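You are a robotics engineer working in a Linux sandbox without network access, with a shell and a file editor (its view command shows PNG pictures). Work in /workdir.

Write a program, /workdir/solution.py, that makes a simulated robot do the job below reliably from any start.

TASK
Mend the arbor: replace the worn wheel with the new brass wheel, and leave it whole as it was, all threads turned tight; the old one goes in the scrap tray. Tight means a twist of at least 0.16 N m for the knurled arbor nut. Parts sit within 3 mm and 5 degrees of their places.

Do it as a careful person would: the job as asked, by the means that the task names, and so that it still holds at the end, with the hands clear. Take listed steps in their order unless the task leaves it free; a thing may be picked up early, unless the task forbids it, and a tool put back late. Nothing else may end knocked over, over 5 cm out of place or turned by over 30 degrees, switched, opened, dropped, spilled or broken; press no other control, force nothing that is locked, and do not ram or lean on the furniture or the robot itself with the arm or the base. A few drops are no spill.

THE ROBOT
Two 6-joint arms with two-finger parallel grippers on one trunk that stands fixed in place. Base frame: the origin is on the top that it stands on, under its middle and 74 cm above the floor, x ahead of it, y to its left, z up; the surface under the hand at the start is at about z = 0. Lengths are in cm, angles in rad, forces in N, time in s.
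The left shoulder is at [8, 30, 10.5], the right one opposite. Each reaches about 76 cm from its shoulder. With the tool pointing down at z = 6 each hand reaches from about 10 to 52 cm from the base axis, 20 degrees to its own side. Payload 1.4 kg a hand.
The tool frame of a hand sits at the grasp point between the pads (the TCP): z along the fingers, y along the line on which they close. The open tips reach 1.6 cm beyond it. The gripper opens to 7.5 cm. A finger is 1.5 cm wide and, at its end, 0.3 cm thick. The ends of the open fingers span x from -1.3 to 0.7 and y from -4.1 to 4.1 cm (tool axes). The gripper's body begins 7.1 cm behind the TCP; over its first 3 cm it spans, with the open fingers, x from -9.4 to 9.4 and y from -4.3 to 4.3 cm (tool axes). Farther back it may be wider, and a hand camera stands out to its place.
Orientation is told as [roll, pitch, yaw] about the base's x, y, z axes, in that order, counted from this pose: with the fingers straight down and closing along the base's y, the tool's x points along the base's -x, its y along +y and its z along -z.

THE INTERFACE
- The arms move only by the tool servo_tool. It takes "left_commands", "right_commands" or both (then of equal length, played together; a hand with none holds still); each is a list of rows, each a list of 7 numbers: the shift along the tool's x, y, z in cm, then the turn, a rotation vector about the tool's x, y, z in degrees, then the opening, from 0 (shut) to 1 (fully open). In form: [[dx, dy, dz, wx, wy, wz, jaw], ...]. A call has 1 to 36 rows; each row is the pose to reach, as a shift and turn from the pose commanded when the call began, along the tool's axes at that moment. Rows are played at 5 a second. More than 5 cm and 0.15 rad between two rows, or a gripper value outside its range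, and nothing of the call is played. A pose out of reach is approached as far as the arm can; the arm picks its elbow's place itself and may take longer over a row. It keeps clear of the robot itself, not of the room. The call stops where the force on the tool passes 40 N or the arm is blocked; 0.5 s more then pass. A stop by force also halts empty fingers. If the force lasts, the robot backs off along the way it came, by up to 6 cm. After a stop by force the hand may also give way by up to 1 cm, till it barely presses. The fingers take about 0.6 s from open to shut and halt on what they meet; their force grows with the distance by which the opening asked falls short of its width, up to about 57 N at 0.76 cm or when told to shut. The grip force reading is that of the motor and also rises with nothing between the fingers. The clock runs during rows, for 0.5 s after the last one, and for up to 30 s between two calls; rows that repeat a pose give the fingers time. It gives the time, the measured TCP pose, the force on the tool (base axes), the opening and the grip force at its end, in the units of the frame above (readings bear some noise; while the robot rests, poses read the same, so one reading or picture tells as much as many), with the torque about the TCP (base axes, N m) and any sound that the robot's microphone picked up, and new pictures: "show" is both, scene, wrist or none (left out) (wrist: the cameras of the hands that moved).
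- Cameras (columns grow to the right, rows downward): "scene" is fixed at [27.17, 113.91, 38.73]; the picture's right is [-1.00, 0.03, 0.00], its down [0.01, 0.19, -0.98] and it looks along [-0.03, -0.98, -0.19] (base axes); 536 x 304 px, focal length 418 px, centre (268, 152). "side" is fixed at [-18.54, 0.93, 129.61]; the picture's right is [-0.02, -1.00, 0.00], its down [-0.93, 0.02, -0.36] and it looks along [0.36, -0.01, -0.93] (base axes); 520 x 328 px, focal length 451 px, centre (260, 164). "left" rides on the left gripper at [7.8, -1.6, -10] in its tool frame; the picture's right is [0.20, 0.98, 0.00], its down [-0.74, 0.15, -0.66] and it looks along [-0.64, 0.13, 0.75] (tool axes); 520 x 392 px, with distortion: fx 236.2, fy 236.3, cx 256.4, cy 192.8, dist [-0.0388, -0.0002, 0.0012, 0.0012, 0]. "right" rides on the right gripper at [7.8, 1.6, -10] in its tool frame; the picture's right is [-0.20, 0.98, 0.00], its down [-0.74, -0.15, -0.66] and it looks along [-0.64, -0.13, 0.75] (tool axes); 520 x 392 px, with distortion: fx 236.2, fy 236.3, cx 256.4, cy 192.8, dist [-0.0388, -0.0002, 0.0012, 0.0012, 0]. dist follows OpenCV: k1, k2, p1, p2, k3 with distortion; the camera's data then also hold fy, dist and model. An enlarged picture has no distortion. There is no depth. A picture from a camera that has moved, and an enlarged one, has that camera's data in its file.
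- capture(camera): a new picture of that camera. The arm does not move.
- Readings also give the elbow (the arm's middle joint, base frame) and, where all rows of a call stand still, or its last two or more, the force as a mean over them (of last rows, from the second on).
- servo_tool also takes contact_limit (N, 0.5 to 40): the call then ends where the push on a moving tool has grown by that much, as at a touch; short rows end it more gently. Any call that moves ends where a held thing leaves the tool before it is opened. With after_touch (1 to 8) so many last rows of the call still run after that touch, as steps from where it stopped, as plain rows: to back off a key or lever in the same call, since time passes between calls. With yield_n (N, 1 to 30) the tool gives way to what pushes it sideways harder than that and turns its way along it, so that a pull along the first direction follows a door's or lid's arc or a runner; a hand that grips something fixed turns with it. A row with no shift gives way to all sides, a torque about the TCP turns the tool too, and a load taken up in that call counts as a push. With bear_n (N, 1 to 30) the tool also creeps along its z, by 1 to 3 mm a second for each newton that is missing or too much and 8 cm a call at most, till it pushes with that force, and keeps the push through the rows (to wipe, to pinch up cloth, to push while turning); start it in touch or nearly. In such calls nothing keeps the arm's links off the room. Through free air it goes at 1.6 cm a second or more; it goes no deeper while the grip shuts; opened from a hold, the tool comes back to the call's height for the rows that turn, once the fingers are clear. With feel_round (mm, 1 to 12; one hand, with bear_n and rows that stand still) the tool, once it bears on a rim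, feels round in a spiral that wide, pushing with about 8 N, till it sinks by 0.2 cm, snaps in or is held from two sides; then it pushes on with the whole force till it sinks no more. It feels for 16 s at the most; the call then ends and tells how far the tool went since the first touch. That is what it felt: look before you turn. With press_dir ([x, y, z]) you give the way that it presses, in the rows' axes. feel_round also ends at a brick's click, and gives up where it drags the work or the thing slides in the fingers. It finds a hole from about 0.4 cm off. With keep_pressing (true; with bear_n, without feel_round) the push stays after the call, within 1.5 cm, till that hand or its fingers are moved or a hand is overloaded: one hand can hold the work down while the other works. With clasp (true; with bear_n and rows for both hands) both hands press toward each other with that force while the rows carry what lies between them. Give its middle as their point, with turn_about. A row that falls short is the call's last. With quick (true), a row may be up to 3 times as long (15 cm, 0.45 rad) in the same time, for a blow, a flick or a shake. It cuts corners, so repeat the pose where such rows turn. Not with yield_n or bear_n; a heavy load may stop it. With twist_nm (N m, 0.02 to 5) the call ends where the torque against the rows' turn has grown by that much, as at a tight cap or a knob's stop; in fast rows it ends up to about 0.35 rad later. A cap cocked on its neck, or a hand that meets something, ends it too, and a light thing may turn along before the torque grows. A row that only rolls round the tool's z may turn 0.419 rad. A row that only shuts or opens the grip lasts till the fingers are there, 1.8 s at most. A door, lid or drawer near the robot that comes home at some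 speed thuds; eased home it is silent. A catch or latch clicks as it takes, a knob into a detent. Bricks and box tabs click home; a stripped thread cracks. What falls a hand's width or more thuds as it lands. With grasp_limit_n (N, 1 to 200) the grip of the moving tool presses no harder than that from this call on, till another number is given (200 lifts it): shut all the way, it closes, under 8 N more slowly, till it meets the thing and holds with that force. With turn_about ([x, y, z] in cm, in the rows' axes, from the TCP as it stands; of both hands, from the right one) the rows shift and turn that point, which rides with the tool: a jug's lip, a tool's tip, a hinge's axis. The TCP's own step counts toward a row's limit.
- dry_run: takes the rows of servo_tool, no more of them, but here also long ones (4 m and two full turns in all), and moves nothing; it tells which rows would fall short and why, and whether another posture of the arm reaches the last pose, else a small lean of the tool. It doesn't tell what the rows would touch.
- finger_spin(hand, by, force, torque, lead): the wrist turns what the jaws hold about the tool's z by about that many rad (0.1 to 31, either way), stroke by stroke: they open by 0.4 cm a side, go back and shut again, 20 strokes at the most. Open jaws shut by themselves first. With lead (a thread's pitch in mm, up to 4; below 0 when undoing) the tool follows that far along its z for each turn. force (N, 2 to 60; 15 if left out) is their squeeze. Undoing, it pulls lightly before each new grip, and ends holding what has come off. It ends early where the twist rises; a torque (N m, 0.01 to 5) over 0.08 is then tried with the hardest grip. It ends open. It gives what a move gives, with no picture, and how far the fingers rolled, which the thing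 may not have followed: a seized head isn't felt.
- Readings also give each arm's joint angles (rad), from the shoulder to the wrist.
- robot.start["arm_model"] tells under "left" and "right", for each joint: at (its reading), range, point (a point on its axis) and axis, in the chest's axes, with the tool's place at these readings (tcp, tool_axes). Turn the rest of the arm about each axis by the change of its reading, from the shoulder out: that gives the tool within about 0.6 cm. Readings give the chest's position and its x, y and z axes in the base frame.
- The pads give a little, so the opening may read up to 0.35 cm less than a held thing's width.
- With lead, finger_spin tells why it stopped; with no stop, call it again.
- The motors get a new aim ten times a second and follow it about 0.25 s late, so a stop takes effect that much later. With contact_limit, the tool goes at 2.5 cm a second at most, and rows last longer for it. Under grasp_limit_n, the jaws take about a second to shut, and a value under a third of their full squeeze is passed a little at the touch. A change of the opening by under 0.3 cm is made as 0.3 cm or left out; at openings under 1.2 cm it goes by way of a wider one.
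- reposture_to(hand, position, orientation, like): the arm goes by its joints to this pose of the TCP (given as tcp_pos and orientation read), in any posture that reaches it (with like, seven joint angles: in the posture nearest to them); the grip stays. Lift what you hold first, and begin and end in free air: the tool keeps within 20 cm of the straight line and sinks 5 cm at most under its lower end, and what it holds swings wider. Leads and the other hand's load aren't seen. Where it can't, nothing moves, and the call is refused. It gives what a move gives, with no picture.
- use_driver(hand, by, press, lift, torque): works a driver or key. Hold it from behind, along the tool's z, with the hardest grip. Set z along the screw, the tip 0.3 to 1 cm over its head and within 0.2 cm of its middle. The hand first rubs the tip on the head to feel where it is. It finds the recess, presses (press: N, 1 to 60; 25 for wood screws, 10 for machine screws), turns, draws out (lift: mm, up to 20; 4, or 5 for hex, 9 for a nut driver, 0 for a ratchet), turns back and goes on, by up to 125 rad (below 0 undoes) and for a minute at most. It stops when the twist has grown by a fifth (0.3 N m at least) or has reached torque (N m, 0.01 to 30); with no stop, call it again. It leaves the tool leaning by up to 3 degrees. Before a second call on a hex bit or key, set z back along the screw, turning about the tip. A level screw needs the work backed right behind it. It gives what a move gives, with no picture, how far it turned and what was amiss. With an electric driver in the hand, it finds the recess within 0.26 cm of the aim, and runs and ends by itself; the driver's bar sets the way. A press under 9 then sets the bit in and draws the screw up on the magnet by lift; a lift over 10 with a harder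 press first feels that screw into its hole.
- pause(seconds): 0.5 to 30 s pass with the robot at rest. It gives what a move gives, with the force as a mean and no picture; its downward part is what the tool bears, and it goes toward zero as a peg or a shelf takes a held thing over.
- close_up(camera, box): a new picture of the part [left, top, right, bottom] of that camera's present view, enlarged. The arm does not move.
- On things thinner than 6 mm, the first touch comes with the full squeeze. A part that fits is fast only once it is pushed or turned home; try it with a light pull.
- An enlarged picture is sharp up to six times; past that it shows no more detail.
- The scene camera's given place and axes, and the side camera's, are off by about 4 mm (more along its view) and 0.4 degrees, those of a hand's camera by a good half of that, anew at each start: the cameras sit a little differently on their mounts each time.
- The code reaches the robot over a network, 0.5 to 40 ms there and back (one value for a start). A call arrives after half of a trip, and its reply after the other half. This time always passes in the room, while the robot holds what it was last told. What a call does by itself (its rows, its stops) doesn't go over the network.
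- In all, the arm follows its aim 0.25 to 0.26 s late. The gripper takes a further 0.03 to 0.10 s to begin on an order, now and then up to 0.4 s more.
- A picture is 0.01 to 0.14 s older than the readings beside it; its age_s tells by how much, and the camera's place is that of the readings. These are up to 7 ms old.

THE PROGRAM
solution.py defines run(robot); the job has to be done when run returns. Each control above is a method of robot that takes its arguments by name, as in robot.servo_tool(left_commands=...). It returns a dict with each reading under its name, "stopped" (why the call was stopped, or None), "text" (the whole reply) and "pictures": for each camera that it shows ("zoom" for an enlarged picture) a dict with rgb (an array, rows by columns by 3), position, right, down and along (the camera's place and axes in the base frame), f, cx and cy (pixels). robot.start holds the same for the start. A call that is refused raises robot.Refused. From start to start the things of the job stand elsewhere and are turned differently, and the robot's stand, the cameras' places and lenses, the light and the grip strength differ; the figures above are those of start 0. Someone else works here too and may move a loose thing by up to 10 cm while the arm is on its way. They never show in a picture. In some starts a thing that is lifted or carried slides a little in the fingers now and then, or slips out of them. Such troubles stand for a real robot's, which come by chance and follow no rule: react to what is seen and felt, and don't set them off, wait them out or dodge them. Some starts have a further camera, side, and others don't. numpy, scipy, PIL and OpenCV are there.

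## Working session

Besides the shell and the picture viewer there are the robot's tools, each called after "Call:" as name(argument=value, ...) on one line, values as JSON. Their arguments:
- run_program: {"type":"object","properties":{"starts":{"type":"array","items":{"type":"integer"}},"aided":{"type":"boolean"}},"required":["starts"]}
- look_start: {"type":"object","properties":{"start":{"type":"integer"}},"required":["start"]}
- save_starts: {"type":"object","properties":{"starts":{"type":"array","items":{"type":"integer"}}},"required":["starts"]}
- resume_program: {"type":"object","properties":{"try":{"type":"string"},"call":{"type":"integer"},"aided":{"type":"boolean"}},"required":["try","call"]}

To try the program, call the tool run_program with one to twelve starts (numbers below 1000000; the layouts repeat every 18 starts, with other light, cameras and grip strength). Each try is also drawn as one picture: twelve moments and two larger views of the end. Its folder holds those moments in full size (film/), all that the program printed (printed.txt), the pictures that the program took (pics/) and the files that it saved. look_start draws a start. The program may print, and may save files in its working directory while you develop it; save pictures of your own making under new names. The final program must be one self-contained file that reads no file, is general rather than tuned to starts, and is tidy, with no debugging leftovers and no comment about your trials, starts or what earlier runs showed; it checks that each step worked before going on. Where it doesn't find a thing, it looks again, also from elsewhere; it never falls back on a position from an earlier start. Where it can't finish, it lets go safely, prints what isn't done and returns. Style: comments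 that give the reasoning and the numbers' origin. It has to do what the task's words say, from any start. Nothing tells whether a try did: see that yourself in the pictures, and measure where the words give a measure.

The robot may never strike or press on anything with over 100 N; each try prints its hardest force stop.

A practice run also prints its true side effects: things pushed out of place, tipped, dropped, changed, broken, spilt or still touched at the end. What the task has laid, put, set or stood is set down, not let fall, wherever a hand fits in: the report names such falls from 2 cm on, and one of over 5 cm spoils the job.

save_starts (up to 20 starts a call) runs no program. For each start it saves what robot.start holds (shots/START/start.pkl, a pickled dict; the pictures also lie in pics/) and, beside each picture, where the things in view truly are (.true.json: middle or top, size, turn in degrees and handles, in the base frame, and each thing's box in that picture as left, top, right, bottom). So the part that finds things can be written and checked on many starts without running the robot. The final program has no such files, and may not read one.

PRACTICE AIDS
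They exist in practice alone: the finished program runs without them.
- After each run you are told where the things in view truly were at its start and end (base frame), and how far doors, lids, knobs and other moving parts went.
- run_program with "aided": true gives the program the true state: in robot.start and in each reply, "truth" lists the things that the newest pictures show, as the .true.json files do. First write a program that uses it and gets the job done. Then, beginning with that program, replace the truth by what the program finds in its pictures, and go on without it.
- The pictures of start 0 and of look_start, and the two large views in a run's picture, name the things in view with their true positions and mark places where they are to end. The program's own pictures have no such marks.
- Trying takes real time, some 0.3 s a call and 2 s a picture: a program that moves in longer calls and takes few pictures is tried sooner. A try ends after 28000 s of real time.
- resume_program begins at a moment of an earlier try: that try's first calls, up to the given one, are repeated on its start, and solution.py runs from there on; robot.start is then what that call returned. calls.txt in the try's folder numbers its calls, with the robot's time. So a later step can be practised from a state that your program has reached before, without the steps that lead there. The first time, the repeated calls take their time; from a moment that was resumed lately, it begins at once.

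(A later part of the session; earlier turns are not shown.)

Call:
run_program(starts=[100,101,102,103,104,105,106,107,108,109,110,111])

```text
start 100: the program ran to its end; ended at 911 s after 487 calls; force stops 0; side effects: none; picture: runs/033_start100/film.png
truly, at the start (base frame, cm): steel wire wheel middle [31.5, 10.0, 6.5], turned -90.0 degrees; brass wheel middle [39.4, 19.4, 0.6], turned 93.0 degrees; stripping disc middle [31.5, 10.0, 11.4], turned -90.0 degrees; arbor flange middle [31.5, 10.0, 12.5], turned -90.0 degrees; knurled arbor nut middle [31.5, 10.0, 13.8], turned -90.0 degrees; worn wheel middle [31.5, 10.0, 8.9], turned -90.0 degrees; pedal body middle [40.5, 35.5, 3.9], turned -90.0 degrees; pedal dust cap middle [32.5, 33.2, 1.1], turned -90.0 degrees; knurled axle nut middle [32.5, 39.5, 0.6], turned -90.0 degrees; small green bearing middle [26.0, 39.5, 1.7], turned -90.0 degrees; large red bearing middle [26.0, 45.0, 1.7], turned -90.0 degrees; pedal reflector middle [26.0, 50.6, 3.7], turned -90.0 degrees; scrap tray middle [31.2, -6.3, 1.4], turned -118.0 degrees; arbor leaflet middle [58.8, 7.3, 13.3], turned -101.0 degrees; pedal reflector middle [26.0, 54.2, 3.7], turned -90.0 degrees; pedal parts board middle [26.0, 56.0, 1.2], turned -90.0 degrees
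truly, at the end (base frame, cm): steel wire wheel middle [31.5, 10.0, 6.5], turned -91.0 degrees; brass wheel middle [31.5, 10.0, 8.9], turned 57.0 degrees; stripping disc middle [31.5, 10.0, 11.4], turned -89.0 degrees; arbor flange middle [31.5, 10.0, 12.5], turned -88.0 degrees; knurled arbor nut middle [31.5, 10.0, 13.8], turned 36.0 degrees; worn wheel middle [30.6, -5.9, 1.0], turned -80.0 degrees; scrap top [31.2, -6.3, 0.4], turned -118.0 degrees; pedal dust cap middle [32.5, 33.2, 1.1], turned -90.0 degrees; pedal body middle [40.5, 35.5, 3.9], turned -90.0 degrees; small green bearing middle [26.0, 39.5, 1.7], turned -90.0 degrees; knurled axle nut middle [32.5, 39.5, 0.6], turned -90.0 degrees; large red bearing middle [26.0, 45.0, 1.7], turned -90.0 degrees; pedal reflector middle [26.0, 50.6, 3.7], turned -90.0 degrees; scrap tray middle [31.2, -6.3, 1.4], turned -118.0 degrees; pedal reflector middle [26.0, 54.2, 3.7], turned -90.0 degrees; pedal reflector middle [26.0, 57.8, 3.7], turned -90.0 degrees
The arbor is mended and the worn wheel is in the scrap tray.

start 101: the program ran to its end; ended at 916 s after 487 calls; force stops 0; side effects: none; picture: runs/033_start101/film.png
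truly, at the start (base frame, cm): steel wire wheel middle [31.5, 10.0, 6.5], turned -90.0 degrees; arbor spacer middle [31.5, 10.0, 7.7], turned -90.0 degrees; brass wheel middle [40.0, 1.1, 0.6], turned -4.0 degrees; stripping disc middle [31.5, 10.0, 11.4], turned -90.0 degrees; arbor flange middle [31.5, 10.0, 12.5], turned -90.0 degrees; knurled arbor nut middle [31.5, 10.0, 13.8], turned -90.0 degrees; worn wheel middle [31.5, 10.0, 8.9], turned -90.0 degrees; scrap top [21.1, -7.2, 0.4], turned -66.0 degrees; pedal body middle [40.5, 35.5, 3.9], turned -90.0 degrees; pedal dust cap middle [32.5, 33.2, 1.1], turned -90.0 degrees; knurled axle nut middle [32.5, 39.5, 0.6], turned -90.0 degrees; small green bearing middle [26.0, 39.5, 1.7], turned -90.0 degrees; pedal reflector middle [26.0, 50.6, 3.7], turned -90.0 degrees; pedal reflector middle [26.0, 54.2, 3.7], turned -90.0 degrees; scrap tray middle [21.1, -7.2, 1.4], turned -66.0 degrees; arbor leaflet middle [59.0, -4.7, 13.3], turned -99.0 degrees
truly, at the end (base frame, cm): arbor flange middle [31.5, 10.0, 5.5], turned -90.0 degrees; steel wire wheel middle [31.5, 10.0, 6.5], turned -90.0 degrees; arbor spacer middle [31.5, 10.0, 7.7], turned -90.0 degrees; brass wheel middle [31.5, 10.0, 8.9], turned -48.0 degrees; stripping disc middle [31.5, 10.0, 11.4], turned -89.0 degrees; arbor flange middle [31.5, 10.0, 12.5], turned 73.0 degrees; knurled arbor nut middle [31.5, 10.0, 13.8], turned 35.0 degrees; worn wheel middle [21.0, -6.8, 1.0], turned -165.0 degrees; scrap top [21.2, -7.3, 0.4], turned -67.0 degrees; pedal dust cap middle [32.5, 33.2, 1.1], turned -90.0 degrees; pedal body middle [40.5, 35.5, 3.9], turned -90.0 degrees; small green bearing middle [26.0, 39.5, 1.7], turned -90.0 degrees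; knurled axle nut middle [32.5, 39.5, 0.6], turned -90.0 degrees; pedal reflector middle [26.0, 50.6, 3.7], turned -90.0 degrees; pedal reflector middle [26.0, 54.2, 3.7], turned -90.0 degrees; scrap tray middle [21.2, -7.3, 1.4], turned -67.0 degrees
The arbor is mended and the worn wheel is in the scrap tray.

start 102: the program ran to its end; ended at 1012 s after 605 calls; force stops 0; side effects: none; picture: runs/033_start102/film.png
truly, at the start (base frame, cm): steel wire wheel middle [26.5, 5.0, 6.5], turned -90.0 degrees; brass wheel middle [20.8, 17.1, 0.6], turned -137.0 degrees; stripping disc middle [26.5, 5.0, 11.4], turned -90.0 degrees; arbor flange middle [26.5, 5.0, 12.5], turned -90.0 degrees; knurled arbor nut middle [26.5, 5.0, 13.8], turned -90.0 degrees; worn wheel middle [26.5, 5.0, 8.9], turned -90.0 degrees; scrap top [26.3, -9.9, 0.4], turned -71.0 degrees; pedal body middle [35.5, 30.5, 3.9], turned -90.0 degrees; pedal dust cap middle [27.5, 28.2, 1.1], turned -90.0 degrees; knurled axle nut middle [27.5, 34.5, 0.6], turned -90.0 degrees; large red bearing middle [21.0, 40.0, 1.7], turned -90.0 degrees; pedal reflector middle [21.0, 45.6, 3.7], turned -90.0 degrees; scrap tray middle [26.3, -9.9, 1.4], turned -71.0 degrees; pedal leaflet middle [57.4, 51.0, 13.3], turned -90.0 degrees; pedal reflector middle [21.0, 49.2, 3.7], turned -90.0 degrees; arbor leaflet middle [46.1, 0.6, 13.3], turned -89.0 degrees
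truly, at the end (base frame, cm): steel wire wheel middle [26.5, 5.0, 6.5], turned -90.0 degrees; brass wheel middle [26.5, 5.0, 8.9], turned 136.0 degrees; stripping disc middle [26.5, 5.0, 11.4], turned -90.0 degrees; arbor flange middle [26.5, 5.0, 12.5], turned -109.0 degrees; knurled arbor nut middle [26.5, 5.0, 13.8], turned 40.0 degrees; worn wheel middle [26.2, -9.2, 1.0], turned -72.0 degrees; scrap top [26.3, -9.9, 0.4], turned -71.0 degrees; pedal body middle [35.5, 30.5, 3.9], turned -90.0 degrees; pedal dust cap middle [27.5, 28.2, 1.1], turned -90.0 degrees; knurled axle nut middle [27.5, 34.5, 0.6], turned -90.0 degrees; large red bearing middle [21.0, 40.0, 1.7], turned -90.0 degrees; pedal reflector middle [21.0, 45.6, 3.7], turned -90.0 degrees; scrap tray middle [26.3, -9.9, 1.4], turned -71.0 degrees; pedal reflector middle [21.0, 49.2, 3.7], turned -90.0 degrees; pedal reflector middle [21.0, 52.8, 3.7], turned -90.0 degrees; arbor leaflet middle [46.1, 0.6, 13.3], turned -89.0 degrees
The arbor is mended and the worn wheel is in the scrap tray.

start 103: the program ran to its end; ended at 924 s after 507 calls; force stops 0; side effects: none; picture: runs/033_start103/film.png
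truly, at the start (base frame, cm): steel wire wheel middle [26.5, 5.0, 6.5], turned -90.0 degrees; arbor spacer middle [26.5, 5.0, 7.7], turned -90.0 degrees; brass wheel middle [17.4, 13.6, 0.6], turned 24.0 degrees; stripping disc middle [26.5, 5.0, 11.4], turned -90.0 degrees; arbor flange middle [26.5, 5.0, 12.5], turned -90.0 degrees; knurled arbor nut middle [26.5, 5.0, 13.8], turned -90.0 degrees; worn wheel middle [26.5, 5.0, 8.9], turned -90.0 degrees; scrap top [23.5, -8.2, 0.4], turned -99.0 degrees; pedal body middle [35.5, 30.5, 3.9], turned -90.0 degrees; pedal dust cap middle [27.5, 28.2, 1.1], turned -90.0 degrees; knurled axle nut middle [27.5, 34.5, 0.6], turned -90.0 degrees; small green bearing middle [21.0, 34.5, 1.7], turned -90.0 degrees; large red bearing middle [21.0, 40.0, 1.7], turned -90.0 degrees; pedal reflector middle [21.0, 45.6, 3.7], turned -90.0 degrees; pedal leaflet middle [57.4, 51.0, 13.3], turned -90.0 degrees; pedal reflector middle [21.0, 49.2, 3.7], turned -90.0 degrees
truly, at the end (base frame, cm): steel wire wheel middle [26.5, 5.0, 6.5], turned -90.0 degrees; arbor spacer middle [26.5, 5.0, 7.7], turned -90.0 degrees; brass wheel middle [26.5, 5.0, 8.9], turned 86.0 degrees; stripping disc middle [26.5, 5.0, 11.4], turned -92.0 degrees; arbor flange middle [26.5, 5.0, 12.5], turned -94.0 degrees; knurled arbor nut middle [26.5, 5.0, 13.8], turned 37.0 degrees; worn wheel middle [23.2, -7.9, 1.0], turned -42.0 degrees; scrap top [23.5, -8.2, 0.4], turned -99.0 degrees; pedal body middle [35.5, 30.5, 3.9], turned -90.0 degrees; pedal dust cap middle [27.5, 28.2, 1.1], turned -90.0 degrees; knurled axle nut middle [27.5, 34.5, 0.6], turned -90.0 degrees; small green bearing middle [21.0, 34.5, 1.7], turned -90.0 degrees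; large red bearing middle [21.0, 40.0, 1.7], turned -90.0 degrees; pedal reflector middle [21.0, 45.6, 3.7], turned -90.0 degrees; pedal reflector middle [21.0, 49.2, 3.7], turned -90.0 degrees; scrap tray middle [23.5, -8.2, 1.4], turned -99.0 degrees
Mishap: stopped in row 9 (left hand): the held thing left the tool; the commanded pose is now the measured one
The arbor is mended and the worn wheel is in the scrap tray.

start 104: the program ran to its end; ended at 988 s after 554 calls; force stops 0; side effects: none; picture: runs/033_start104/film.png
truly, at the start (base frame, cm): steel wire wheel middle [26.5, 5.0, 6.5], turned -90.0 degrees; arbor spacer middle [26.5, 5.0, 7.7], turned -90.0 degrees; brass wheel middle [31.8, 17.3, 0.6], turned -120.0 degrees; arbor spacer middle [26.5, 5.0, 10.1], turned -90.0 degrees; stripping disc middle [26.5, 5.0, 11.4], turned -90.0 degrees; arbor flange middle [26.5, 5.0, 12.5], turned -90.0 degrees; knurled arbor nut middle [26.5, 5.0, 13.8], turned -90.0 degrees; worn wheel middle [26.5, 5.0, 8.9], turned -90.0 degrees; scrap top [30.2, -9.6, 0.4], turned -107.0 degrees; pedal body middle [35.5, 30.5, 3.9], turned -90.0 degrees; pedal dust cap middle [27.5, 28.2, 1.1], turned -90.0 degrees; scrap tray middle [30.2, -9.6, 1.4], turned -107.0 degrees; arbor leaflet middle [51.3, -6.8, 13.3], turned -89.0 degrees; pedal reflector middle [21.0, 45.6, 3.7], turned -90.0 degrees; pedal leaflet middle [57.4, 51.0, 13.3], turned -90.0 degrees; pedal reflector middle [21.0, 49.2, 3.7], turned -90.0 degrees
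truly, at the end (base frame, cm): steel wire wheel middle [26.5, 5.0, 6.5], turned -90.0 degrees; arbor spacer middle [26.5, 5.0, 7.7], turned -90.0 degrees; brass wheel middle [26.5, 5.0, 8.9], turned -144.0 degrees; arbor spacer middle [26.5, 5.0, 10.1], turned -92.0 degrees; stripping disc middle [26.5, 5.0, 11.4], turned -93.0 degrees; arbor flange middle [26.5, 5.0, 12.5], turned -91.0 degrees; knurled arbor nut middle [26.5, 5.0, 13.8], turned 60.0 degrees; worn wheel middle [29.8, -9.4, 1.0], turned -37.0 degrees; scrap top [30.2, -9.6, 0.4], turned -107.0 degrees; pedal body middle [35.5, 30.5, 3.9], turned -90.0 degrees; pedal dust cap middle [27.5, 28.2, 1.1], turned -90.0 degrees; knurled axle nut middle [27.5, 34.5, 0.6], turned -90.0 degrees; small green bearing middle [21.0, 34.5, 1.7], turned -90.0 degrees; scrap tray middle [30.2, -9.6, 1.4], turned -107.0 degrees; arbor leaflet middle [51.3, -6.8, 13.3], turned -89.0 degrees; pedal reflector middle [21.0, 45.6, 3.7], turned -90.0 degrees
Mishap: stopped in row 6 (left hand): the held thing left the tool; the commanded pose is now the measured one
The arbor is mended and the worn wheel is in the scrap tray.

start 105: the program ran to its end; ended at 926 s after 501 calls; force stops 0; side effects: none; picture: runs/033_start105/film.png
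truly, at the start (base frame, cm): steel wire wheel middle [31.5, 10.0, 6.5], turned -90.0 degrees; brass wheel middle [22.8, 22.5, 0.6], turned -6.0 degrees; stripping disc middle [31.5, 10.0, 11.4], turned -90.0 degrees; arbor flange middle [31.5, 10.0, 12.5], turned -90.0 degrees; knurled arbor nut middle [31.5, 10.0, 13.8], turned -90.0 degrees; worn wheel middle [31.5, 10.0, 8.9], turned -90.0 degrees; scrap top [32.0, -5.2, 0.4], turned -106.0 degrees; pedal body middle [40.5, 35.5, 3.9], turned -90.0 degrees; pedal dust cap middle [32.5, 33.2, 1.1], turned -90.0 degrees; knurled axle nut middle [32.5, 39.5, 0.6], turned -90.0 degrees; small green bearing middle [26.0, 39.5, 1.7], turned -90.0 degrees; large red bearing middle [26.0, 45.0, 1.7], turned -90.0 degrees; pedal reflector middle [26.0, 50.6, 3.7], turned -90.0 degrees; scrap tray middle [32.0, -5.2, 1.4], turned -106.0 degrees; arbor leaflet middle [56.1, 5.9, 13.3], turned -76.0 degrees; pedal parts board middle [26.0, 56.0, 1.2], turned -90.0 degrees
truly, at the end (base frame, cm): steel wire wheel middle [31.5, 10.0, 6.5], turned -90.0 degrees; brass wheel middle [31.5, 10.0, 8.9], turned -62.0 degrees; stripping disc middle [31.5, 10.0, 11.4], turned -86.0 degrees; arbor flange middle [31.5, 10.0, 12.5], turned -89.0 degrees; knurled arbor nut middle [31.5, 10.0, 13.8], turned 23.0 degrees; worn wheel middle [31.4, -4.8, 1.0], turned -61.0 degrees; scrap top [32.0, -5.2, 0.4], turned -106.0 degrees; pedal dust cap middle [32.5, 33.2, 1.1], turned -90.0 degrees; pedal body middle [40.5, 35.5, 3.9], turned -90.0 degrees; small green bearing middle [26.0, 39.5, 1.7], turned -90.0 degrees; knurled axle nut middle [32.5, 39.5, 0.6], turned -90.0 degrees; large red bearing middle [26.0, 45.0, 1.7],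 turned -90.0 degrees; pedal reflector middle [26.0, 50.6, 3.7], turned -90.0 degrees; scrap tray middle [32.0, -5.2, 1.4], turned -106.0 degrees; pedal parts board middle [26.0, 56.0, 1.2], turned -90.0 degrees; arbor leaflet middle [56.1, 5.9, 13.3], turned -76.0 degrees
The arbor is mended and the worn wheel is in the scrap tray.

start 106: the program ran to its end; ended at 1087 s after 598 calls; force stops 0; side effects: none; picture: runs/033_start106/film.png
truly, at the start (base frame, cm): steel wire wheel middle [26.5, 5.0, 6.5], turned -90.0 degrees; brass wheel middle [35.5, 8.4, 0.6], turned -8.0 degrees; stripping disc middle [26.5, 5.0, 11.4], turned -90.0 degrees; arbor flange middle [26.5, 5.0, 12.5], turned -90.0 degrees; knurled arbor nut middle [26.5, 5.0, 13.8], turned -90.0 degrees; worn wheel middle [26.5, 5.0, 8.9], turned -90.0 degrees; scrap top [20.5, -9.7, 0.4], turned -116.0 degrees; pedal body middle [35.5, 30.5, 3.9], turned -90.0 degrees; pedal dust cap middle [27.5, 28.2, 1.1], turned -90.0 degrees; knurled axle nut middle [27.5, 34.5, 0.6], turned -90.0 degrees; small green bearing middle [21.0, 34.5, 1.7], turned -90.0 degrees; large red bearing middle [21.0, 40.0, 1.7], turned -90.0 degrees; pedal reflector middle [21.0, 45.6, 3.7], turned -90.0 degrees; pedal leaflet middle [57.4, 51.0, 13.3], turned -90.0 degrees; pedal reflector middle [21.0, 49.2, 3.7], turned -90.0 degrees; arbor leaflet middle [51.5, 3.0, 13.3], turned -89.0 degrees
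truly, at the end (base frame, cm): steel wire wheel middle [26.5, 5.0, 6.5], turned -90.0 degrees; brass wheel middle [26.5, 5.0, 8.9], turned -111.0 degrees; stripping disc middle [26.5, 5.0, 11.4], turned -103.0 degrees; arbor flange middle [26.5, 5.0, 12.5], turned 118.0 degrees; knurled arbor nut middle [26.5, 5.0, 13.8], turned 33.0 degrees; worn wheel middle [20.0, -10.0, 1.0], turned -118.0 degrees; scrap top [20.0, -10.3, 0.4], turned -119.0 degrees; pedal body middle [35.5, 30.5, 3.9], turned -90.0 degrees; pedal dust cap middle [27.5, 28.2, 1.1], turned -90.0 degrees; knurled axle nut middle [27.5, 34.5, 0.6], turned -90.0 degrees; small green bearing middle [21.0, 34.5, 1.7], turned -90.0 degrees; large red bearing middle [21.0, 40.0, 1.7], turned -90.0 degrees; pedal reflector middle [21.0, 45.6, 3.7], turned -90.0 degrees; pedal reflector middle [21.0, 49.2, 3.7], turned -90.0 degrees; scrap tray middle [20.0, -10.3, 1.4], turned -119.0 degrees; pedal reflector middle [21.0, 52.8, 3.7], turned -90.0 degrees
Mishap: stopped in row 4 (left hand): the held thing left the tool; the commanded pose is now the measured one
Mishap: stopped in row 7 (left hand): the held thing left the tool; the commanded pose is now the measured one
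The arbor is mended and the worn wheel is in the scrap tray.

start 107: the program ran to its end; ended at 1063 s after 577 calls; force stops 0; side effects: none; picture: runs/033_start107/film.png
truly, at the start (base frame, cm): arbor flange middle [31.5, 10.0, 5.5], turned -90.0 degrees; steel wire wheel middle [31.5, 10.0, 6.5], turned -90.0 degrees; arbor spacer middle [31.5, 10.0, 7.7], turned -90.0 degrees; brass wheel middle [37.1, 1.1, 0.6], turned -127.0 degrees; arbor spacer middle [31.5, 10.0, 10.1], turned -90.0 degrees; stripping disc middle [31.5, 10.0, 11.4], turned -90.0 degrees; arbor flange middle [31.5, 10.0, 12.5], turned -90.0 degrees; knurled arbor nut middle [31.5, 10.0, 13.8], turned -90.0 degrees; worn wheel middle [31.5, 10.0, 8.9], turned -90.0 degrees; scrap top [22.3, -9.8, 0.4], turned -90.0 degrees; pedal body middle [40.5, 35.5, 3.9], turned -90.0 degrees; pedal dust cap middle [32.5, 33.2, 1.1], turned -90.0 degrees; knurled axle nut middle [32.5, 39.5, 0.6], turned -90.0 degrees; small green bearing middle [26.0, 39.5, 1.7], turned -90.0 degrees; large red bearing middle [26.0, 45.0, 1.7], turned -90.0 degrees; pedal reflector middle [26.0, 50.6, 3.7], turned -90.0 degrees
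truly, at the end (base frame, cm): arbor flange middle [31.5, 10.0, 5.5], turned -90.0 degrees; steel wire wheel middle [31.5, 10.0, 6.5], turned -90.0 degrees; arbor spacer middle [31.5, 10.0, 7.7], turned -90.0 degrees; brass wheel middle [31.5, 10.0, 8.9], turned -159.0 degrees; arbor spacer middle [31.5, 10.0, 10.1], turned -82.0 degrees; stripping disc middle [31.5, 10.0, 11.4], turned -104.0 degrees; arbor flange middle [31.5, 10.0, 12.5], turned -89.0 degrees; knurled arbor nut middle [31.5, 10.0, 13.8], turned 111.0 degrees; worn wheel middle [22.0, -8.9, 1.0], turned 178.0 degrees; scrap top [22.3, -9.8, 0.4], turned -90.0 degrees; pedal dust cap middle [32.5, 33.2, 1.1], turned -90.0 degrees; pedal body middle [40.5, 35.5, 3.9], turned -90.0 degrees; small green bearing middle [26.0, 39.5, 1.7], turned -90.0 degrees; knurled axle nut middle [32.5, 39.5, 0.6], turned -90.0 degrees; large red bearing middle [26.0, 45.0, 1.7], turned -90.0 degrees; pedal reflector middle [26.0, 50.6, 3.7], turned -90.0 degrees
Mishap: stopped in row 8 (left hand): the held thing left the tool; the commanded pose is now the measured one
The arbor is mended and the worn wheel is in the scrap tray.

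start 108: the program ran to its end; ended at 993 s after 532 calls; force stops 0; side effects: none; picture: runs/033_start108/film.png
truly, at the start (base frame, cm): arbor flange middle [26.5, 5.0, 5.5], turned -90.0 degrees; steel wire wheel middle [26.5, 5.0, 6.5], turned -90.0 degrees; arbor spacer middle [26.5, 5.0, 7.7], turned -90.0 degrees; brass wheel middle [26.8, 19.8, 0.6], turned 10.0 degrees; arbor spacer middle [26.5, 5.0, 10.1], turned -90.0 degrees; stripping disc middle [26.5, 5.0, 11.4], turned -90.0 degrees; arbor flange middle [26.5, 5.0, 12.5], turned -90.0 degrees; knurled arbor nut middle [26.5, 5.0, 13.8], turned -90.0 degrees; worn wheel middle [26.5, 5.0, 8.9], turned -90.0 degrees; pedal body middle [35.5, 30.5, 3.9], turned -90.0 degrees; pedal dust cap middle [27.5, 28.2, 1.1], turned -90.0 degrees; knurled axle nut middle [27.5, 34.5, 0.6], turned -90.0 degrees; scrap tray middle [31.8, -14.0, 1.4], turned -107.0 degrees; small green bearing middle [21.0, 34.5, 1.7], turned -90.0 degrees; pedal reflector middle [21.0, 45.6, 3.7], turned -90.0 degrees; pedal leaflet middle [57.4, 51.0, 13.3], turned -90.0 degrees
truly, at the end (base frame, cm): arbor flange middle [26.5, 5.0, 5.5], turned -90.0 degrees; steel wire wheel middle [26.5, 5.0, 6.5], turned -90.0 degrees; arbor spacer middle [26.5, 5.0, 7.7], turned -90.0 degrees; brass wheel middle [26.5, 5.0, 8.9], turned -16.0 degrees; arbor spacer middle [26.5, 5.0, 10.1], turned -90.0 degrees; stripping disc middle [26.5, 5.0, 11.4], turned -177.0 degrees; arbor flange middle [26.5, 5.0, 12.5], turned -103.0 degrees; knurled arbor nut middle [26.5, 5.0, 13.8], turned 23.0 degrees; worn wheel middle [31.5, -13.6, 1.0], turned -65.0 degrees; scrap top [31.8, -14.0, 0.4], turned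 -107.0 degrees; pedal body middle [35.5, 30.5, 3.9], turned -90.0 degrees; pedal dust cap middle [27.5, 28.2, 1.1], turned -90.0 degrees; scrap tray middle [31.8, -14.0, 1.4], turned -107.0 degrees; knurled axle nut middle [27.5, 34.5, 0.6], turned -90.0 degrees; small green bearing middle [21.0, 34.5, 1.7], turned -90.0 degrees; pedal reflector middle [21.0, 45.6, 3.7], turned -90.0 degrees
Mishap: stopped in row 1 (left hand): the held thing left the tool; the commanded pose is now the measured one
The arbor is mended and the worn wheel is in the scrap tray.

start 109: the program ran to its end; ended at 919 s after 491 calls; force stops 0; side effects: none; picture: runs/033_start109/film.png
truly, at the start (base frame, cm): steel wire wheel middle [26.5, 5.0, 6.5], turned -90.0 degrees; arbor spacer middle [26.5, 5.0, 7.7], turned -90.0 degrees; brass wheel middle [26.5, 19.4, 0.6], turned -34.0 degrees; stripping disc middle [26.5, 5.0, 11.4], turned -90.0 degrees; arbor flange middle [26.5, 5.0, 12.5], turned -90.0 degrees; knurled arbor nut middle [26.5, 5.0, 13.8], turned -90.0 degrees; worn wheel middle [26.5, 5.0, 8.9], turned -90.0 degrees; scrap top [24.9, -9.5, 0.4], turned -86.0 degrees; pedal body middle [35.5, 30.5, 3.9], turned -90.0 degrees; pedal dust cap middle [27.5, 28.2, 1.1], turned -90.0 degrees; knurled axle nut middle [27.5, 34.5, 0.6], turned -90.0 degrees; small green bearing middle [21.0, 34.5, 1.7], turned -90.0 degrees; large red bearing middle [21.0, 40.0, 1.7], turned -90.0 degrees; pedal reflector middle [21.0, 45.6, 3.7], turned -90.0 degrees; scrap tray middle [24.9, -9.5, 1.4], turned -86.0 degrees; pedal leaflet middle [57.4, 51.0, 13.3], turned -90.0 degrees
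truly, at the end (base frame, cm): steel wire wheel middle [26.5, 5.0, 6.5], turned -90.0 degrees; arbor spacer middle [26.5, 5.0, 7.7], turned -90.0 degrees; brass wheel middle [26.5, 5.0, 8.9], turned -74.0 degrees; stripping disc middle [26.5, 5.0, 11.4], turned -109.0 degrees; arbor flange middle [26.5, 5.0, 12.5], turned -106.0 degrees; knurled arbor nut middle [26.5, 5.0, 13.8], turned 24.0 degrees; worn wheel middle [24.6, -9.3, 1.0], turned -75.0 degrees; scrap top [24.9, -9.6, 0.4], turned -86.0 degrees; pedal body middle [35.5, 30.5, 3.9], turned -90.0 degrees; pedal dust cap middle [27.5, 28.2, 1.1], turned -90.0 degrees; knurled axle nut middle [27.5, 34.5, 0.6], turned -90.0 degrees; small green bearing middle [21.0, 34.5, 1.7], turned -90.0 degrees; large red bearing middle [21.0, 40.0, 1.7], turned -90.0 degrees; pedal reflector middle [21.0, 45.6, 3.7], turned -90.0 degrees; pedal reflector middle [21.0, 49.2, 3.7], turned -90.0 degrees; scrap tray middle [24.9, -9.6, 1.4], turned -86.0 degrees
The arbor is mended and the worn wheel is in the scrap tray.

start 110: the simulator could not run this start; take another

start 111: the program ran to its end; ended at 987 s after 565 calls; force stops 0; side effects: none; picture: runs/033_start111/film.png
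truly, at the start (base frame, cm): steel wire wheel middle [31.5, 5.0, 6.5], turned -90.0 degrees; brass wheel middle [10.9, 1.5, 0.6], turned 103.0 degrees; stripping disc middle [31.5, 5.0, 11.4], turned -90.0 degrees; arbor flange middle [31.5, 5.0, 12.5], turned -90.0 degrees; knurled arbor nut middle [31.5, 5.0, 13.8], turned -90.0 degrees; worn wheel middle [31.5, 5.0, 8.9], turned -90.0 degrees; scrap top [35.1, -16.5, 0.4], turned -67.0 degrees; pedal body middle [40.5, 30.5, 3.9], turned -90.0 degrees; pedal dust cap middle [32.5, 28.2, 1.1], turned -90.0 degrees; knurled axle nut middle [32.5, 34.5, 0.6], turned -90.0 degrees; small green bearing middle [26.0, 34.5, 1.7], turned -90.0 degrees; scrap tray middle [35.1, -16.5, 1.4], turned -67.0 degrees; pedal parts board middle [26.0, 51.0, 1.2], turned -90.0 degrees; arbor leaflet middle [55.1, -2.8, 13.3], turned -91.0 degrees; pedal leaflet middle [62.4, 51.0, 13.3], turned -90.0 degrees
truly, at the end (base frame, cm): steel wire wheel middle [31.5, 5.0, 6.5], turned -90.0 degrees; brass wheel middle [31.5, 5.0, 8.9], turned 109.0 degrees; stripping disc middle [31.5, 5.0, 11.4], turned -88.0 degrees; arbor flange middle [31.5, 5.0, 12.5], turned -85.0 degrees; knurled arbor nut middle [31.5, 5.0, 13.8], turned -34.0 degrees; worn wheel middle [35.0, -16.7, 1.0], turned -90.0 degrees; scrap top [35.1, -16.5, 0.4], turned -67.0 degrees; scrap tray middle [35.1, -16.5, 1.4], turned -67.0 degrees; small green bearing middle [26.0, 34.5, 1.7], turned -90.0 degrees; pedal dust cap middle [32.5, 28.2, 1.1], turned -90.0 degrees; pedal body middle [40.5, 30.5, 3.9], turned -90.0 degrees; knurled axle nut middle [32.5, 34.5, 0.6], turned -90.0 degrees; pedal parts board middle [26.0, 51.0, 1.2], turned -90.0 degrees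; arbor leaflet middle [55.1, -2.8, 13.3], turned -91.0 degrees; pedal leaflet middle [62.4, 51.0, 13.3], turned -90.0 degrees
The arbor is mended and the worn wheel is in the scrap tray.
```

```bash
cd /workdir && cp solution.py old/final_c7a.py && ls runs/033_start107 && head -5 runs/033_start107/calls.txt && tail -40 runs/033_start107/calls.txt | cut -c1-220
```

```text
calls.txt
film
film.png
pics
printed.txt
solution.py
1 2.0 s servo_tool
2 3.4 s servo_tool
3 3.4 s close_up
4 5.2 s servo_tool
5 5.2 s close_up
538 991.4 s servo_tool
539 992.1 s servo_tool
540 993.1 s servo_tool
541 998.7 s servo_tool
542 1000.0 s servo_tool
543 1006.4 s servo_tool
544 1007.2 s servo_tool
545 1008.1 s servo_tool
546 1013.7 s servo_tool
547 1015.3 s servo_tool
548 1022.1 s servo_tool
549 1022.8 s servo_tool
550 1023.8 s servo_tool
551 1029.4 s servo_tool
552 1030.9 s servo_tool
553 1037.4 s servo_tool
554 1038.1 s servo_tool
555 1039.0 s servo_tool
556 1039.8 s reposture_to
557 1042.8 s servo_tool
558 1043.7 s servo_tool
559 1044.5 s servo_tool
560 1045.2 s servo_tool
561 1046.0 s servo_tool
562 1046.7 s servo_tool
563 1047.5 s servo_tool
564 1048.2 s servo_tool
565 1049.0 s servo_tool
566 1049.7 s servo_tool
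567 1050.5 s servo_tool
568 1051.2 s servo_tool
569 1052.2 s servo_tool
570 1053.8 s servo_tool
571 1055.3 s servo_tool
572 1056.0 s servo_tool
573 1057.0 s servo_tool
574 1057.0 s close_up
575 1059.3 s servo_tool
576 1059.3 s close_up
577 1063.0 s servo_tool
```

View /workdir/runs/033_start107/film.png

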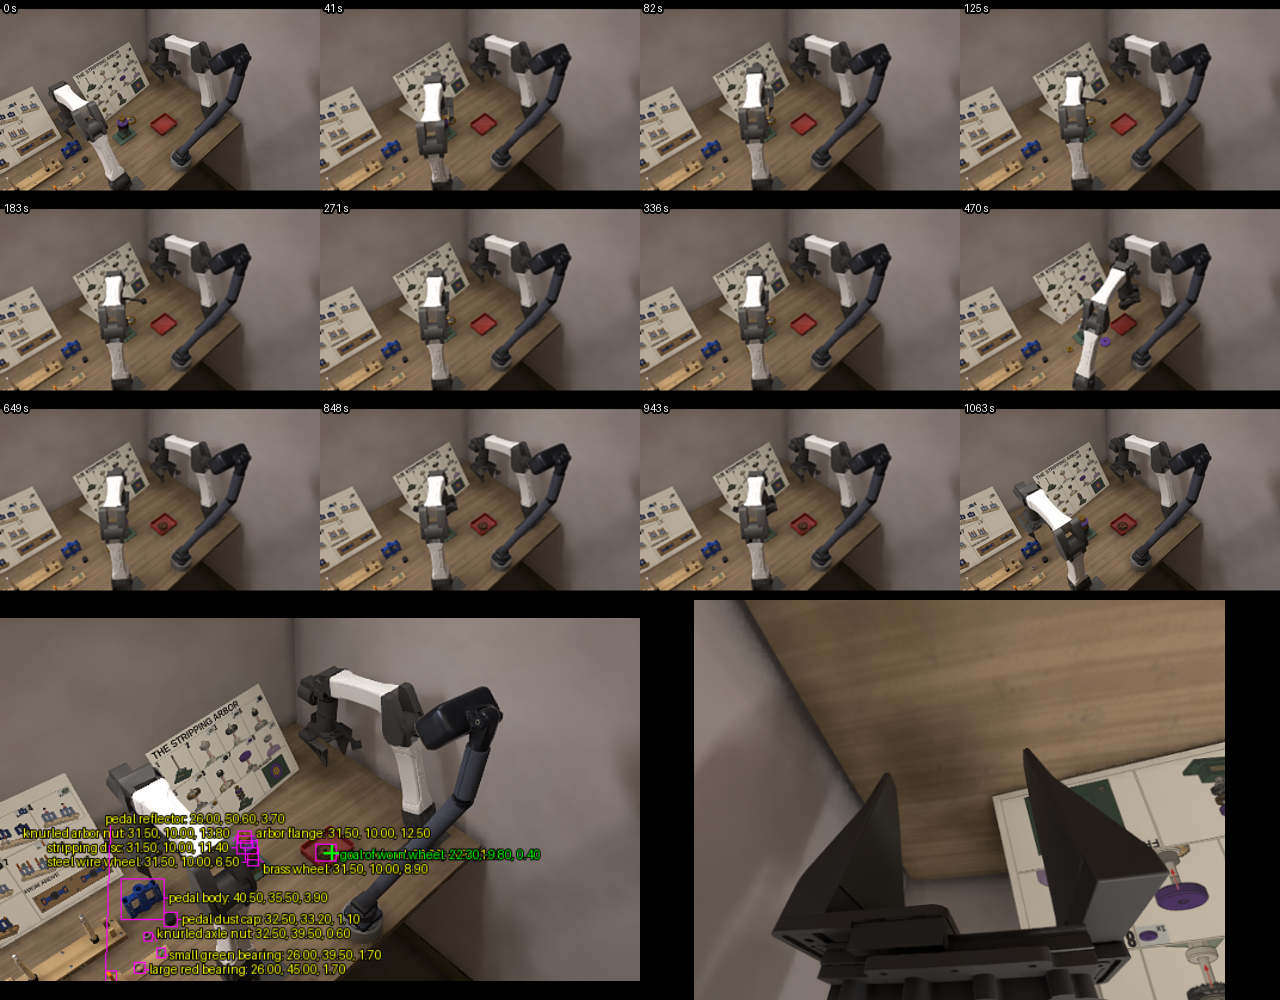

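```bash
cd /workdir && cat src/z_dev.py && cat build.sh lg3.sh && for s in 52 57 61; do echo == $s; grep -E "tighten|  down" runs/029_start$s/log.txt | tail -14 | cut -c1-200; done
```

```text
# ---- dev only
import pickle, traceback
np.set_printoptions(precision=2, suppress=True, linewidth=250, legacy='1.25')
_S = dict(n=0, t=0, truth=None, saves=[], mish=0, arbor=None, all={})
_NAMES = {'nut': 'knurled arbor nut', 'flange': 'arbor flange', 'spacer': 'arbor spacer'}
class _Rec:
    def __init__(s, rb): s.rb = rb; s.start = rb.start; s.Refused = rb.Refused
    def __getattr__(s, k):
        def f(**kw):
            _S['n'] += 1
            r = getattr(s.rb, k)(**kw); _S['t'] = r.get('time_s', _S['t'])
            if r.get('truth'):
                _S['truth'] = r['truth']
                for t in r['truth']:
                    _S['all'][t['name'], round(t.get('centre', [0, 0])[1])] = t
                    if t['name'] in ('steel wire wheel', 'stripping disc') and _S['arbor'] is None: _S['arbor'] = np.array(t['centre']) * [1, 1, 0]
            for l in r['text'].split('\n'):
                if 'sound' in l or 'heard' in l or 'microphone' in l: LOG('SOUND', l)
            return r
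        return f
_LOGF = open('log.txt', 'w')
def LOG(*a): print('%d/%ds' % (_S['n'], _S['t']), *a, file=_LOGF, flush=True)
def TRUTH(part, m=None, rel=False):
    if not _S['truth']: return ''
    T = [t for t in _S['truth'] if t['name'] == _NAMES.get(part.name, part.name)]
    T = [t for t in T if not (length((t['centre'] - _S['arbor'])[:2]) < .5 and t['centre'][2] < 8)]
    return ' '.join('T%s y%d t%d' % (np.array(t['centre']) - (_S['arbor'] if rel else 0) - part.height / 2 * UP, t['yaw'], t['tilt']) for t in T)
_init = Picture.__init__
def _init2(s, shot, q): _init(s, shot, q); s.shot = shot
Picture.__init__ = _init2
def SAVE(tag, p, part, bench, *more):
    _S['saves'].append(dict(tag=tag, n=_S['n'], shot=p.shot, q=p.q, eye=p.eye, axes=p.axes, part=part.name, wood=bench.wood, arbor=bench.arbor, more=more, truth=TRUTH(part, rel=True)))
def DUMP(m):
    b = m.bench
    if b.arbor is not None and 'dump' not in _S:
        _S['dump'] = 1; st = m.arm.robot.start
        pickle.dump(dict(start={k: v for k, v in st.items()}, chain=m.arm.chain.__dict__, views=[(p.shot, p.q) for p in b.views], bench={k: getattr(b, k) for k in ('mount', 'wood', 'arbor', 'arbor_axes', 'places')}, things=_S['all']), open('bench.pkl', 'wb'))
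        return b.places
    return ''
def MISHAP():
    _S['mish'] += 1; _S['rb'].pause(seconds=2); _S['rb'].capture(camera='scene'); LOG('  now', *[p.name[:4] + TRUTH(p) for p in (NUT, FLANGE, DISC, SPACER, WORN, BRASS)]); LOG([f.name for f in traceback.extract_tb(__import__('sys').exc_info()[2])])
    if _S['mish'] > MAXMISHAP: raise SystemError('dev stop')
_play = Arm.play
_TR = []
def _play2(s, path, **kw):
    try: _play(s, path, **kw)
    finally: _TR.append('%d %.1f %s g%s cmd-g%s lag%s F%s T%.2f w%.2f %s' % (_S['n'], _S['t'], '<'.join(f.name for f in traceback.extract_stack()[-2:-5:-1]), s.grip_point(), s.chain.pose(s.aim)[0] - s.chain.pose(s.q)[0], ((s.aim - s.q) * 1e3).round().astype(int), s.force, s.twist, s.width, s.attitude().round()))
Arm.play = _play2
_run = run
def run(robot):
    _S['rb'] = _Rec(robot)
    try: _run(_S['rb'])
    finally:
        open('trace.txt', 'w').write('\n'.join(_TR))
        pickle.dump(_S['saves'], open('saves.pkl', 'wb'))
#!/bin/bash
cd /workdir; cat src/[a-e]_*.py src/z_dev.py > solution.py; echo "MAXMISHAP=${1:-2}" >> solution.py; python3 -m py_compile solution.py
#!/bin/bash
# lg3.sh run from to [pattern]
awk -F/ -v a=$2 -v b=$3 '$1>=a && $1<=b' runs/$1/log.txt | grep -E "${4:-==|MISHAP|attitude|gripped|measure| set |sightings}" | sed -E "s/array|[(),']//g; s/([0-9]\.[0-9])[0-9]+/\1/g; s/\/[0-9]+s//; s/ +/ /g; s/\[ /[/g; s/ \]/]/g; s/ -?0\.0?\]/]/g; s/rank //; s/ y-?[0-9]+ / /; s/measure [a-z ]+/m/; s/attitude/a/; s/stopped in row.*left the tool.*measured one/left/" | cut -c1-120
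== 52
464/829s   down 4 0.07 [-3.9  4.4  0.8] 3.05 [-84.87  11.89] T[26.5   5.   13.55] y-90 t0
469/847s   down 5 0.05 [-3.2  3.9 -0.7] 3.11 [-83.83  12.12] T[26.5   5.   13.45] y101 t0
474/863s   down 6 0.07 [-2.7  3.7  0.4] 3.11 [-84.    12.13] T[26.5   5.   13.35] y-67 t0
479/880s   down 7 0.07 [-3.3  4.3  0. ] 3.05 [-83.83  12.14] T[26.5   5.   13.35] y123 t0
484/897s   down 8 0.03 [-2.5  2.4  0. ] 3.11 [-84.12  12.12] T[26.5   5.   13.25] y-47 t0
489/914s   down 9 0.07 [-3.4  3.5 -0.3] 3.08 [-84.23  12.12] T[26.5   5.   13.15] y145 t0
494/930s   down 10 0.04 [-3.8  3.8 -0.2] 3.08 [-83.95  12.13] T[26.5   5.   13.15] y-26 t0
499/947s   down 11 0.11 [-2.8  3.6  0. ] 3.11 [-84.18  12.  ] T[26.5   5.   13.05] y165 t0
504/963s   down 12 -0.07 [0.6 1.1 0.6] 3.05 [-55.73  11.78] T[26.5   5.   12.95] y30 t0
511/972s    tighten 19.0 -0.01 [-0.7 -0.4 -0.1] T[26.5   5.   12.95] y30 t0
512/973s    tighten 18.2 0.15 [-0.4 -0.8  0.2] T[26.5   5.   12.95] y30 t0
513/974s    tighten 17.4 0.22 [-0.1 -0.6 -0.2] T[26.5   5.   12.95] y30 t0
514/974s    tighten 16.6 0.37 [-1.9 -0.6 -1. ] T[26.5   5.   12.95] y30 t0
515/975s    tighten 15.8 0.5 [-0.9 -1.3 -0.1] T[26.5   5.   12.95] y30 t0
== 57
635/1065s   down 11 0.08 [-2.2  2.   1.5] 3.12 [-53.79  11.83] T[31.5   5.   13.35] y-71 t0
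641/1078s   down 12 0.09 [-3.8  3.8 -0.1] 3.1 [-53.95  12.43] T[31.5   5.   13.25] y-180 t0
646/1090s   down 13 0.09 [-3.5  3.1 -0.4] 3.06 [-53.91  12.52] T[31.5   5.   13.25] y70 t0
651/1104s   down 14 0.11 [-3.4  3.   0. ] 3.12 [-53.85  11.97] T[31.5   5.   13.25] y-39 t0
656/1116s   down 15 0.05 [-3.   2.4  0.4] 3.06 [-53.99  12.03] T[31.5   5.   13.15] y-145 t0
661/1128s   down 16 0.11 [-4.1  3.7  0.5] 3.1 [-53.91  12.55] T[31.5   5.   13.15] y106 t0
666/1140s   down 17 0.04 [-4.4  4.  -0.6] 3.12 [-53.99  11.96] T[31.5   5.   13.05] y-2 t0
671/1153s   down 18 0.09 [-4.3  3.5  0. ] 3.06 [-54.29  11.89] T[31.5   5.   13.05] y-112 t0
676/1166s   down 19 0.31 [-4.7  4.  -0.1] 3.04 [-53.   12.8] T[31.5   5.   12.95] y157 t0
681/1176s   down 20 -0.14 [0.1 0.  0.8] 3.06 [25.82 12.51] T[31.5   5.   12.95] y150 t0
688/1183s    tighten 19.0 0.1 [-0.1  0.3  0.7] T[31.5   5.   12.95] y150 t0
689/1184s    tighten 18.2 0.16 [ 1.3 -1.9  1.3] T[31.5   5.   12.95] y150 t0
690/1184s    tighten 17.4 0.3 [ 3.  -1.3  1.9] T[31.5   5.   12.95] y150 t0
691/1185s    tighten 16.6 0.47 [ 1.5 -2.5  1.4] T[31.5   5.   12.95] y150 t0
== 61
455/814s   down 5 0.07 [-4.1  2.2 -0.3] 3.11 [-83.97  11.58] T[31.5  10.   13.45] y115 t0
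460/829s   down 6 0.12 [-3.8  2.5  0. ] 3.08 [-84.02  11.7 ] T[31.5  10.   13.35] y-53 t0
466/847s   down 7 0.1 [-4.3  3.6 -0.3] 3.05 [-84.16  11.81] T[31.5  10.   13.35] y136 t0
471/863s   down 8 0.09 [-2.1  3.5  0.8] 3.14 [-83.87  11.49] T[31.5  10.   13.25] y-33 t0
476/879s   down 9 0.08 [-4.7  2.9  0.4] 3.08 [-84.04  11.85] T[31.5  10.   13.15] y160 t0
481/895s   down 10 0.04 [-3.8  2.5 -0.3] 3.08 [-83.86  12.21] T[31.5  10.   13.15] y-10 t0
486/911s   down 11 0.07 [-4.8  3.6  0.2] 3.11 [-84.05  11.84] T[31.5  10.   13.05] y-179 t0
491/927s   down 12 0.34 [-2.3  1.2  0.4] 3.05 [-82.59  12.81] T[31.5  10.   12.95] y43 t0
496/938s   down 13 -0.21 [-0.9  1.5 -0.4] 3.11 [56.87 12.6 ] T[31.5  10.   12.95] y43 t0
504/947s    tighten 19.0 0.07 [ 0.  -0.7  0.1] T[31.5  10.   12.95] y43 t0
505/948s    tighten 18.2 0.14 [ 0.7 -1.3 -0.9] T[31.5  10.   12.95] y43 t0
506/949s    tighten 17.4 0.26 [ 0.2 -1.  -0.1] T[31.5  10.   12.95] y43 t0
507/949s    tighten 16.6 0.4 [-1.  -0.8  0.5] T[31.5  10.   12.95] y43 t0
508/950s    tighten 15.8 0.5 [-0.7 -1.   0.2] T[31.5  10.   12.95] y43 t0
```

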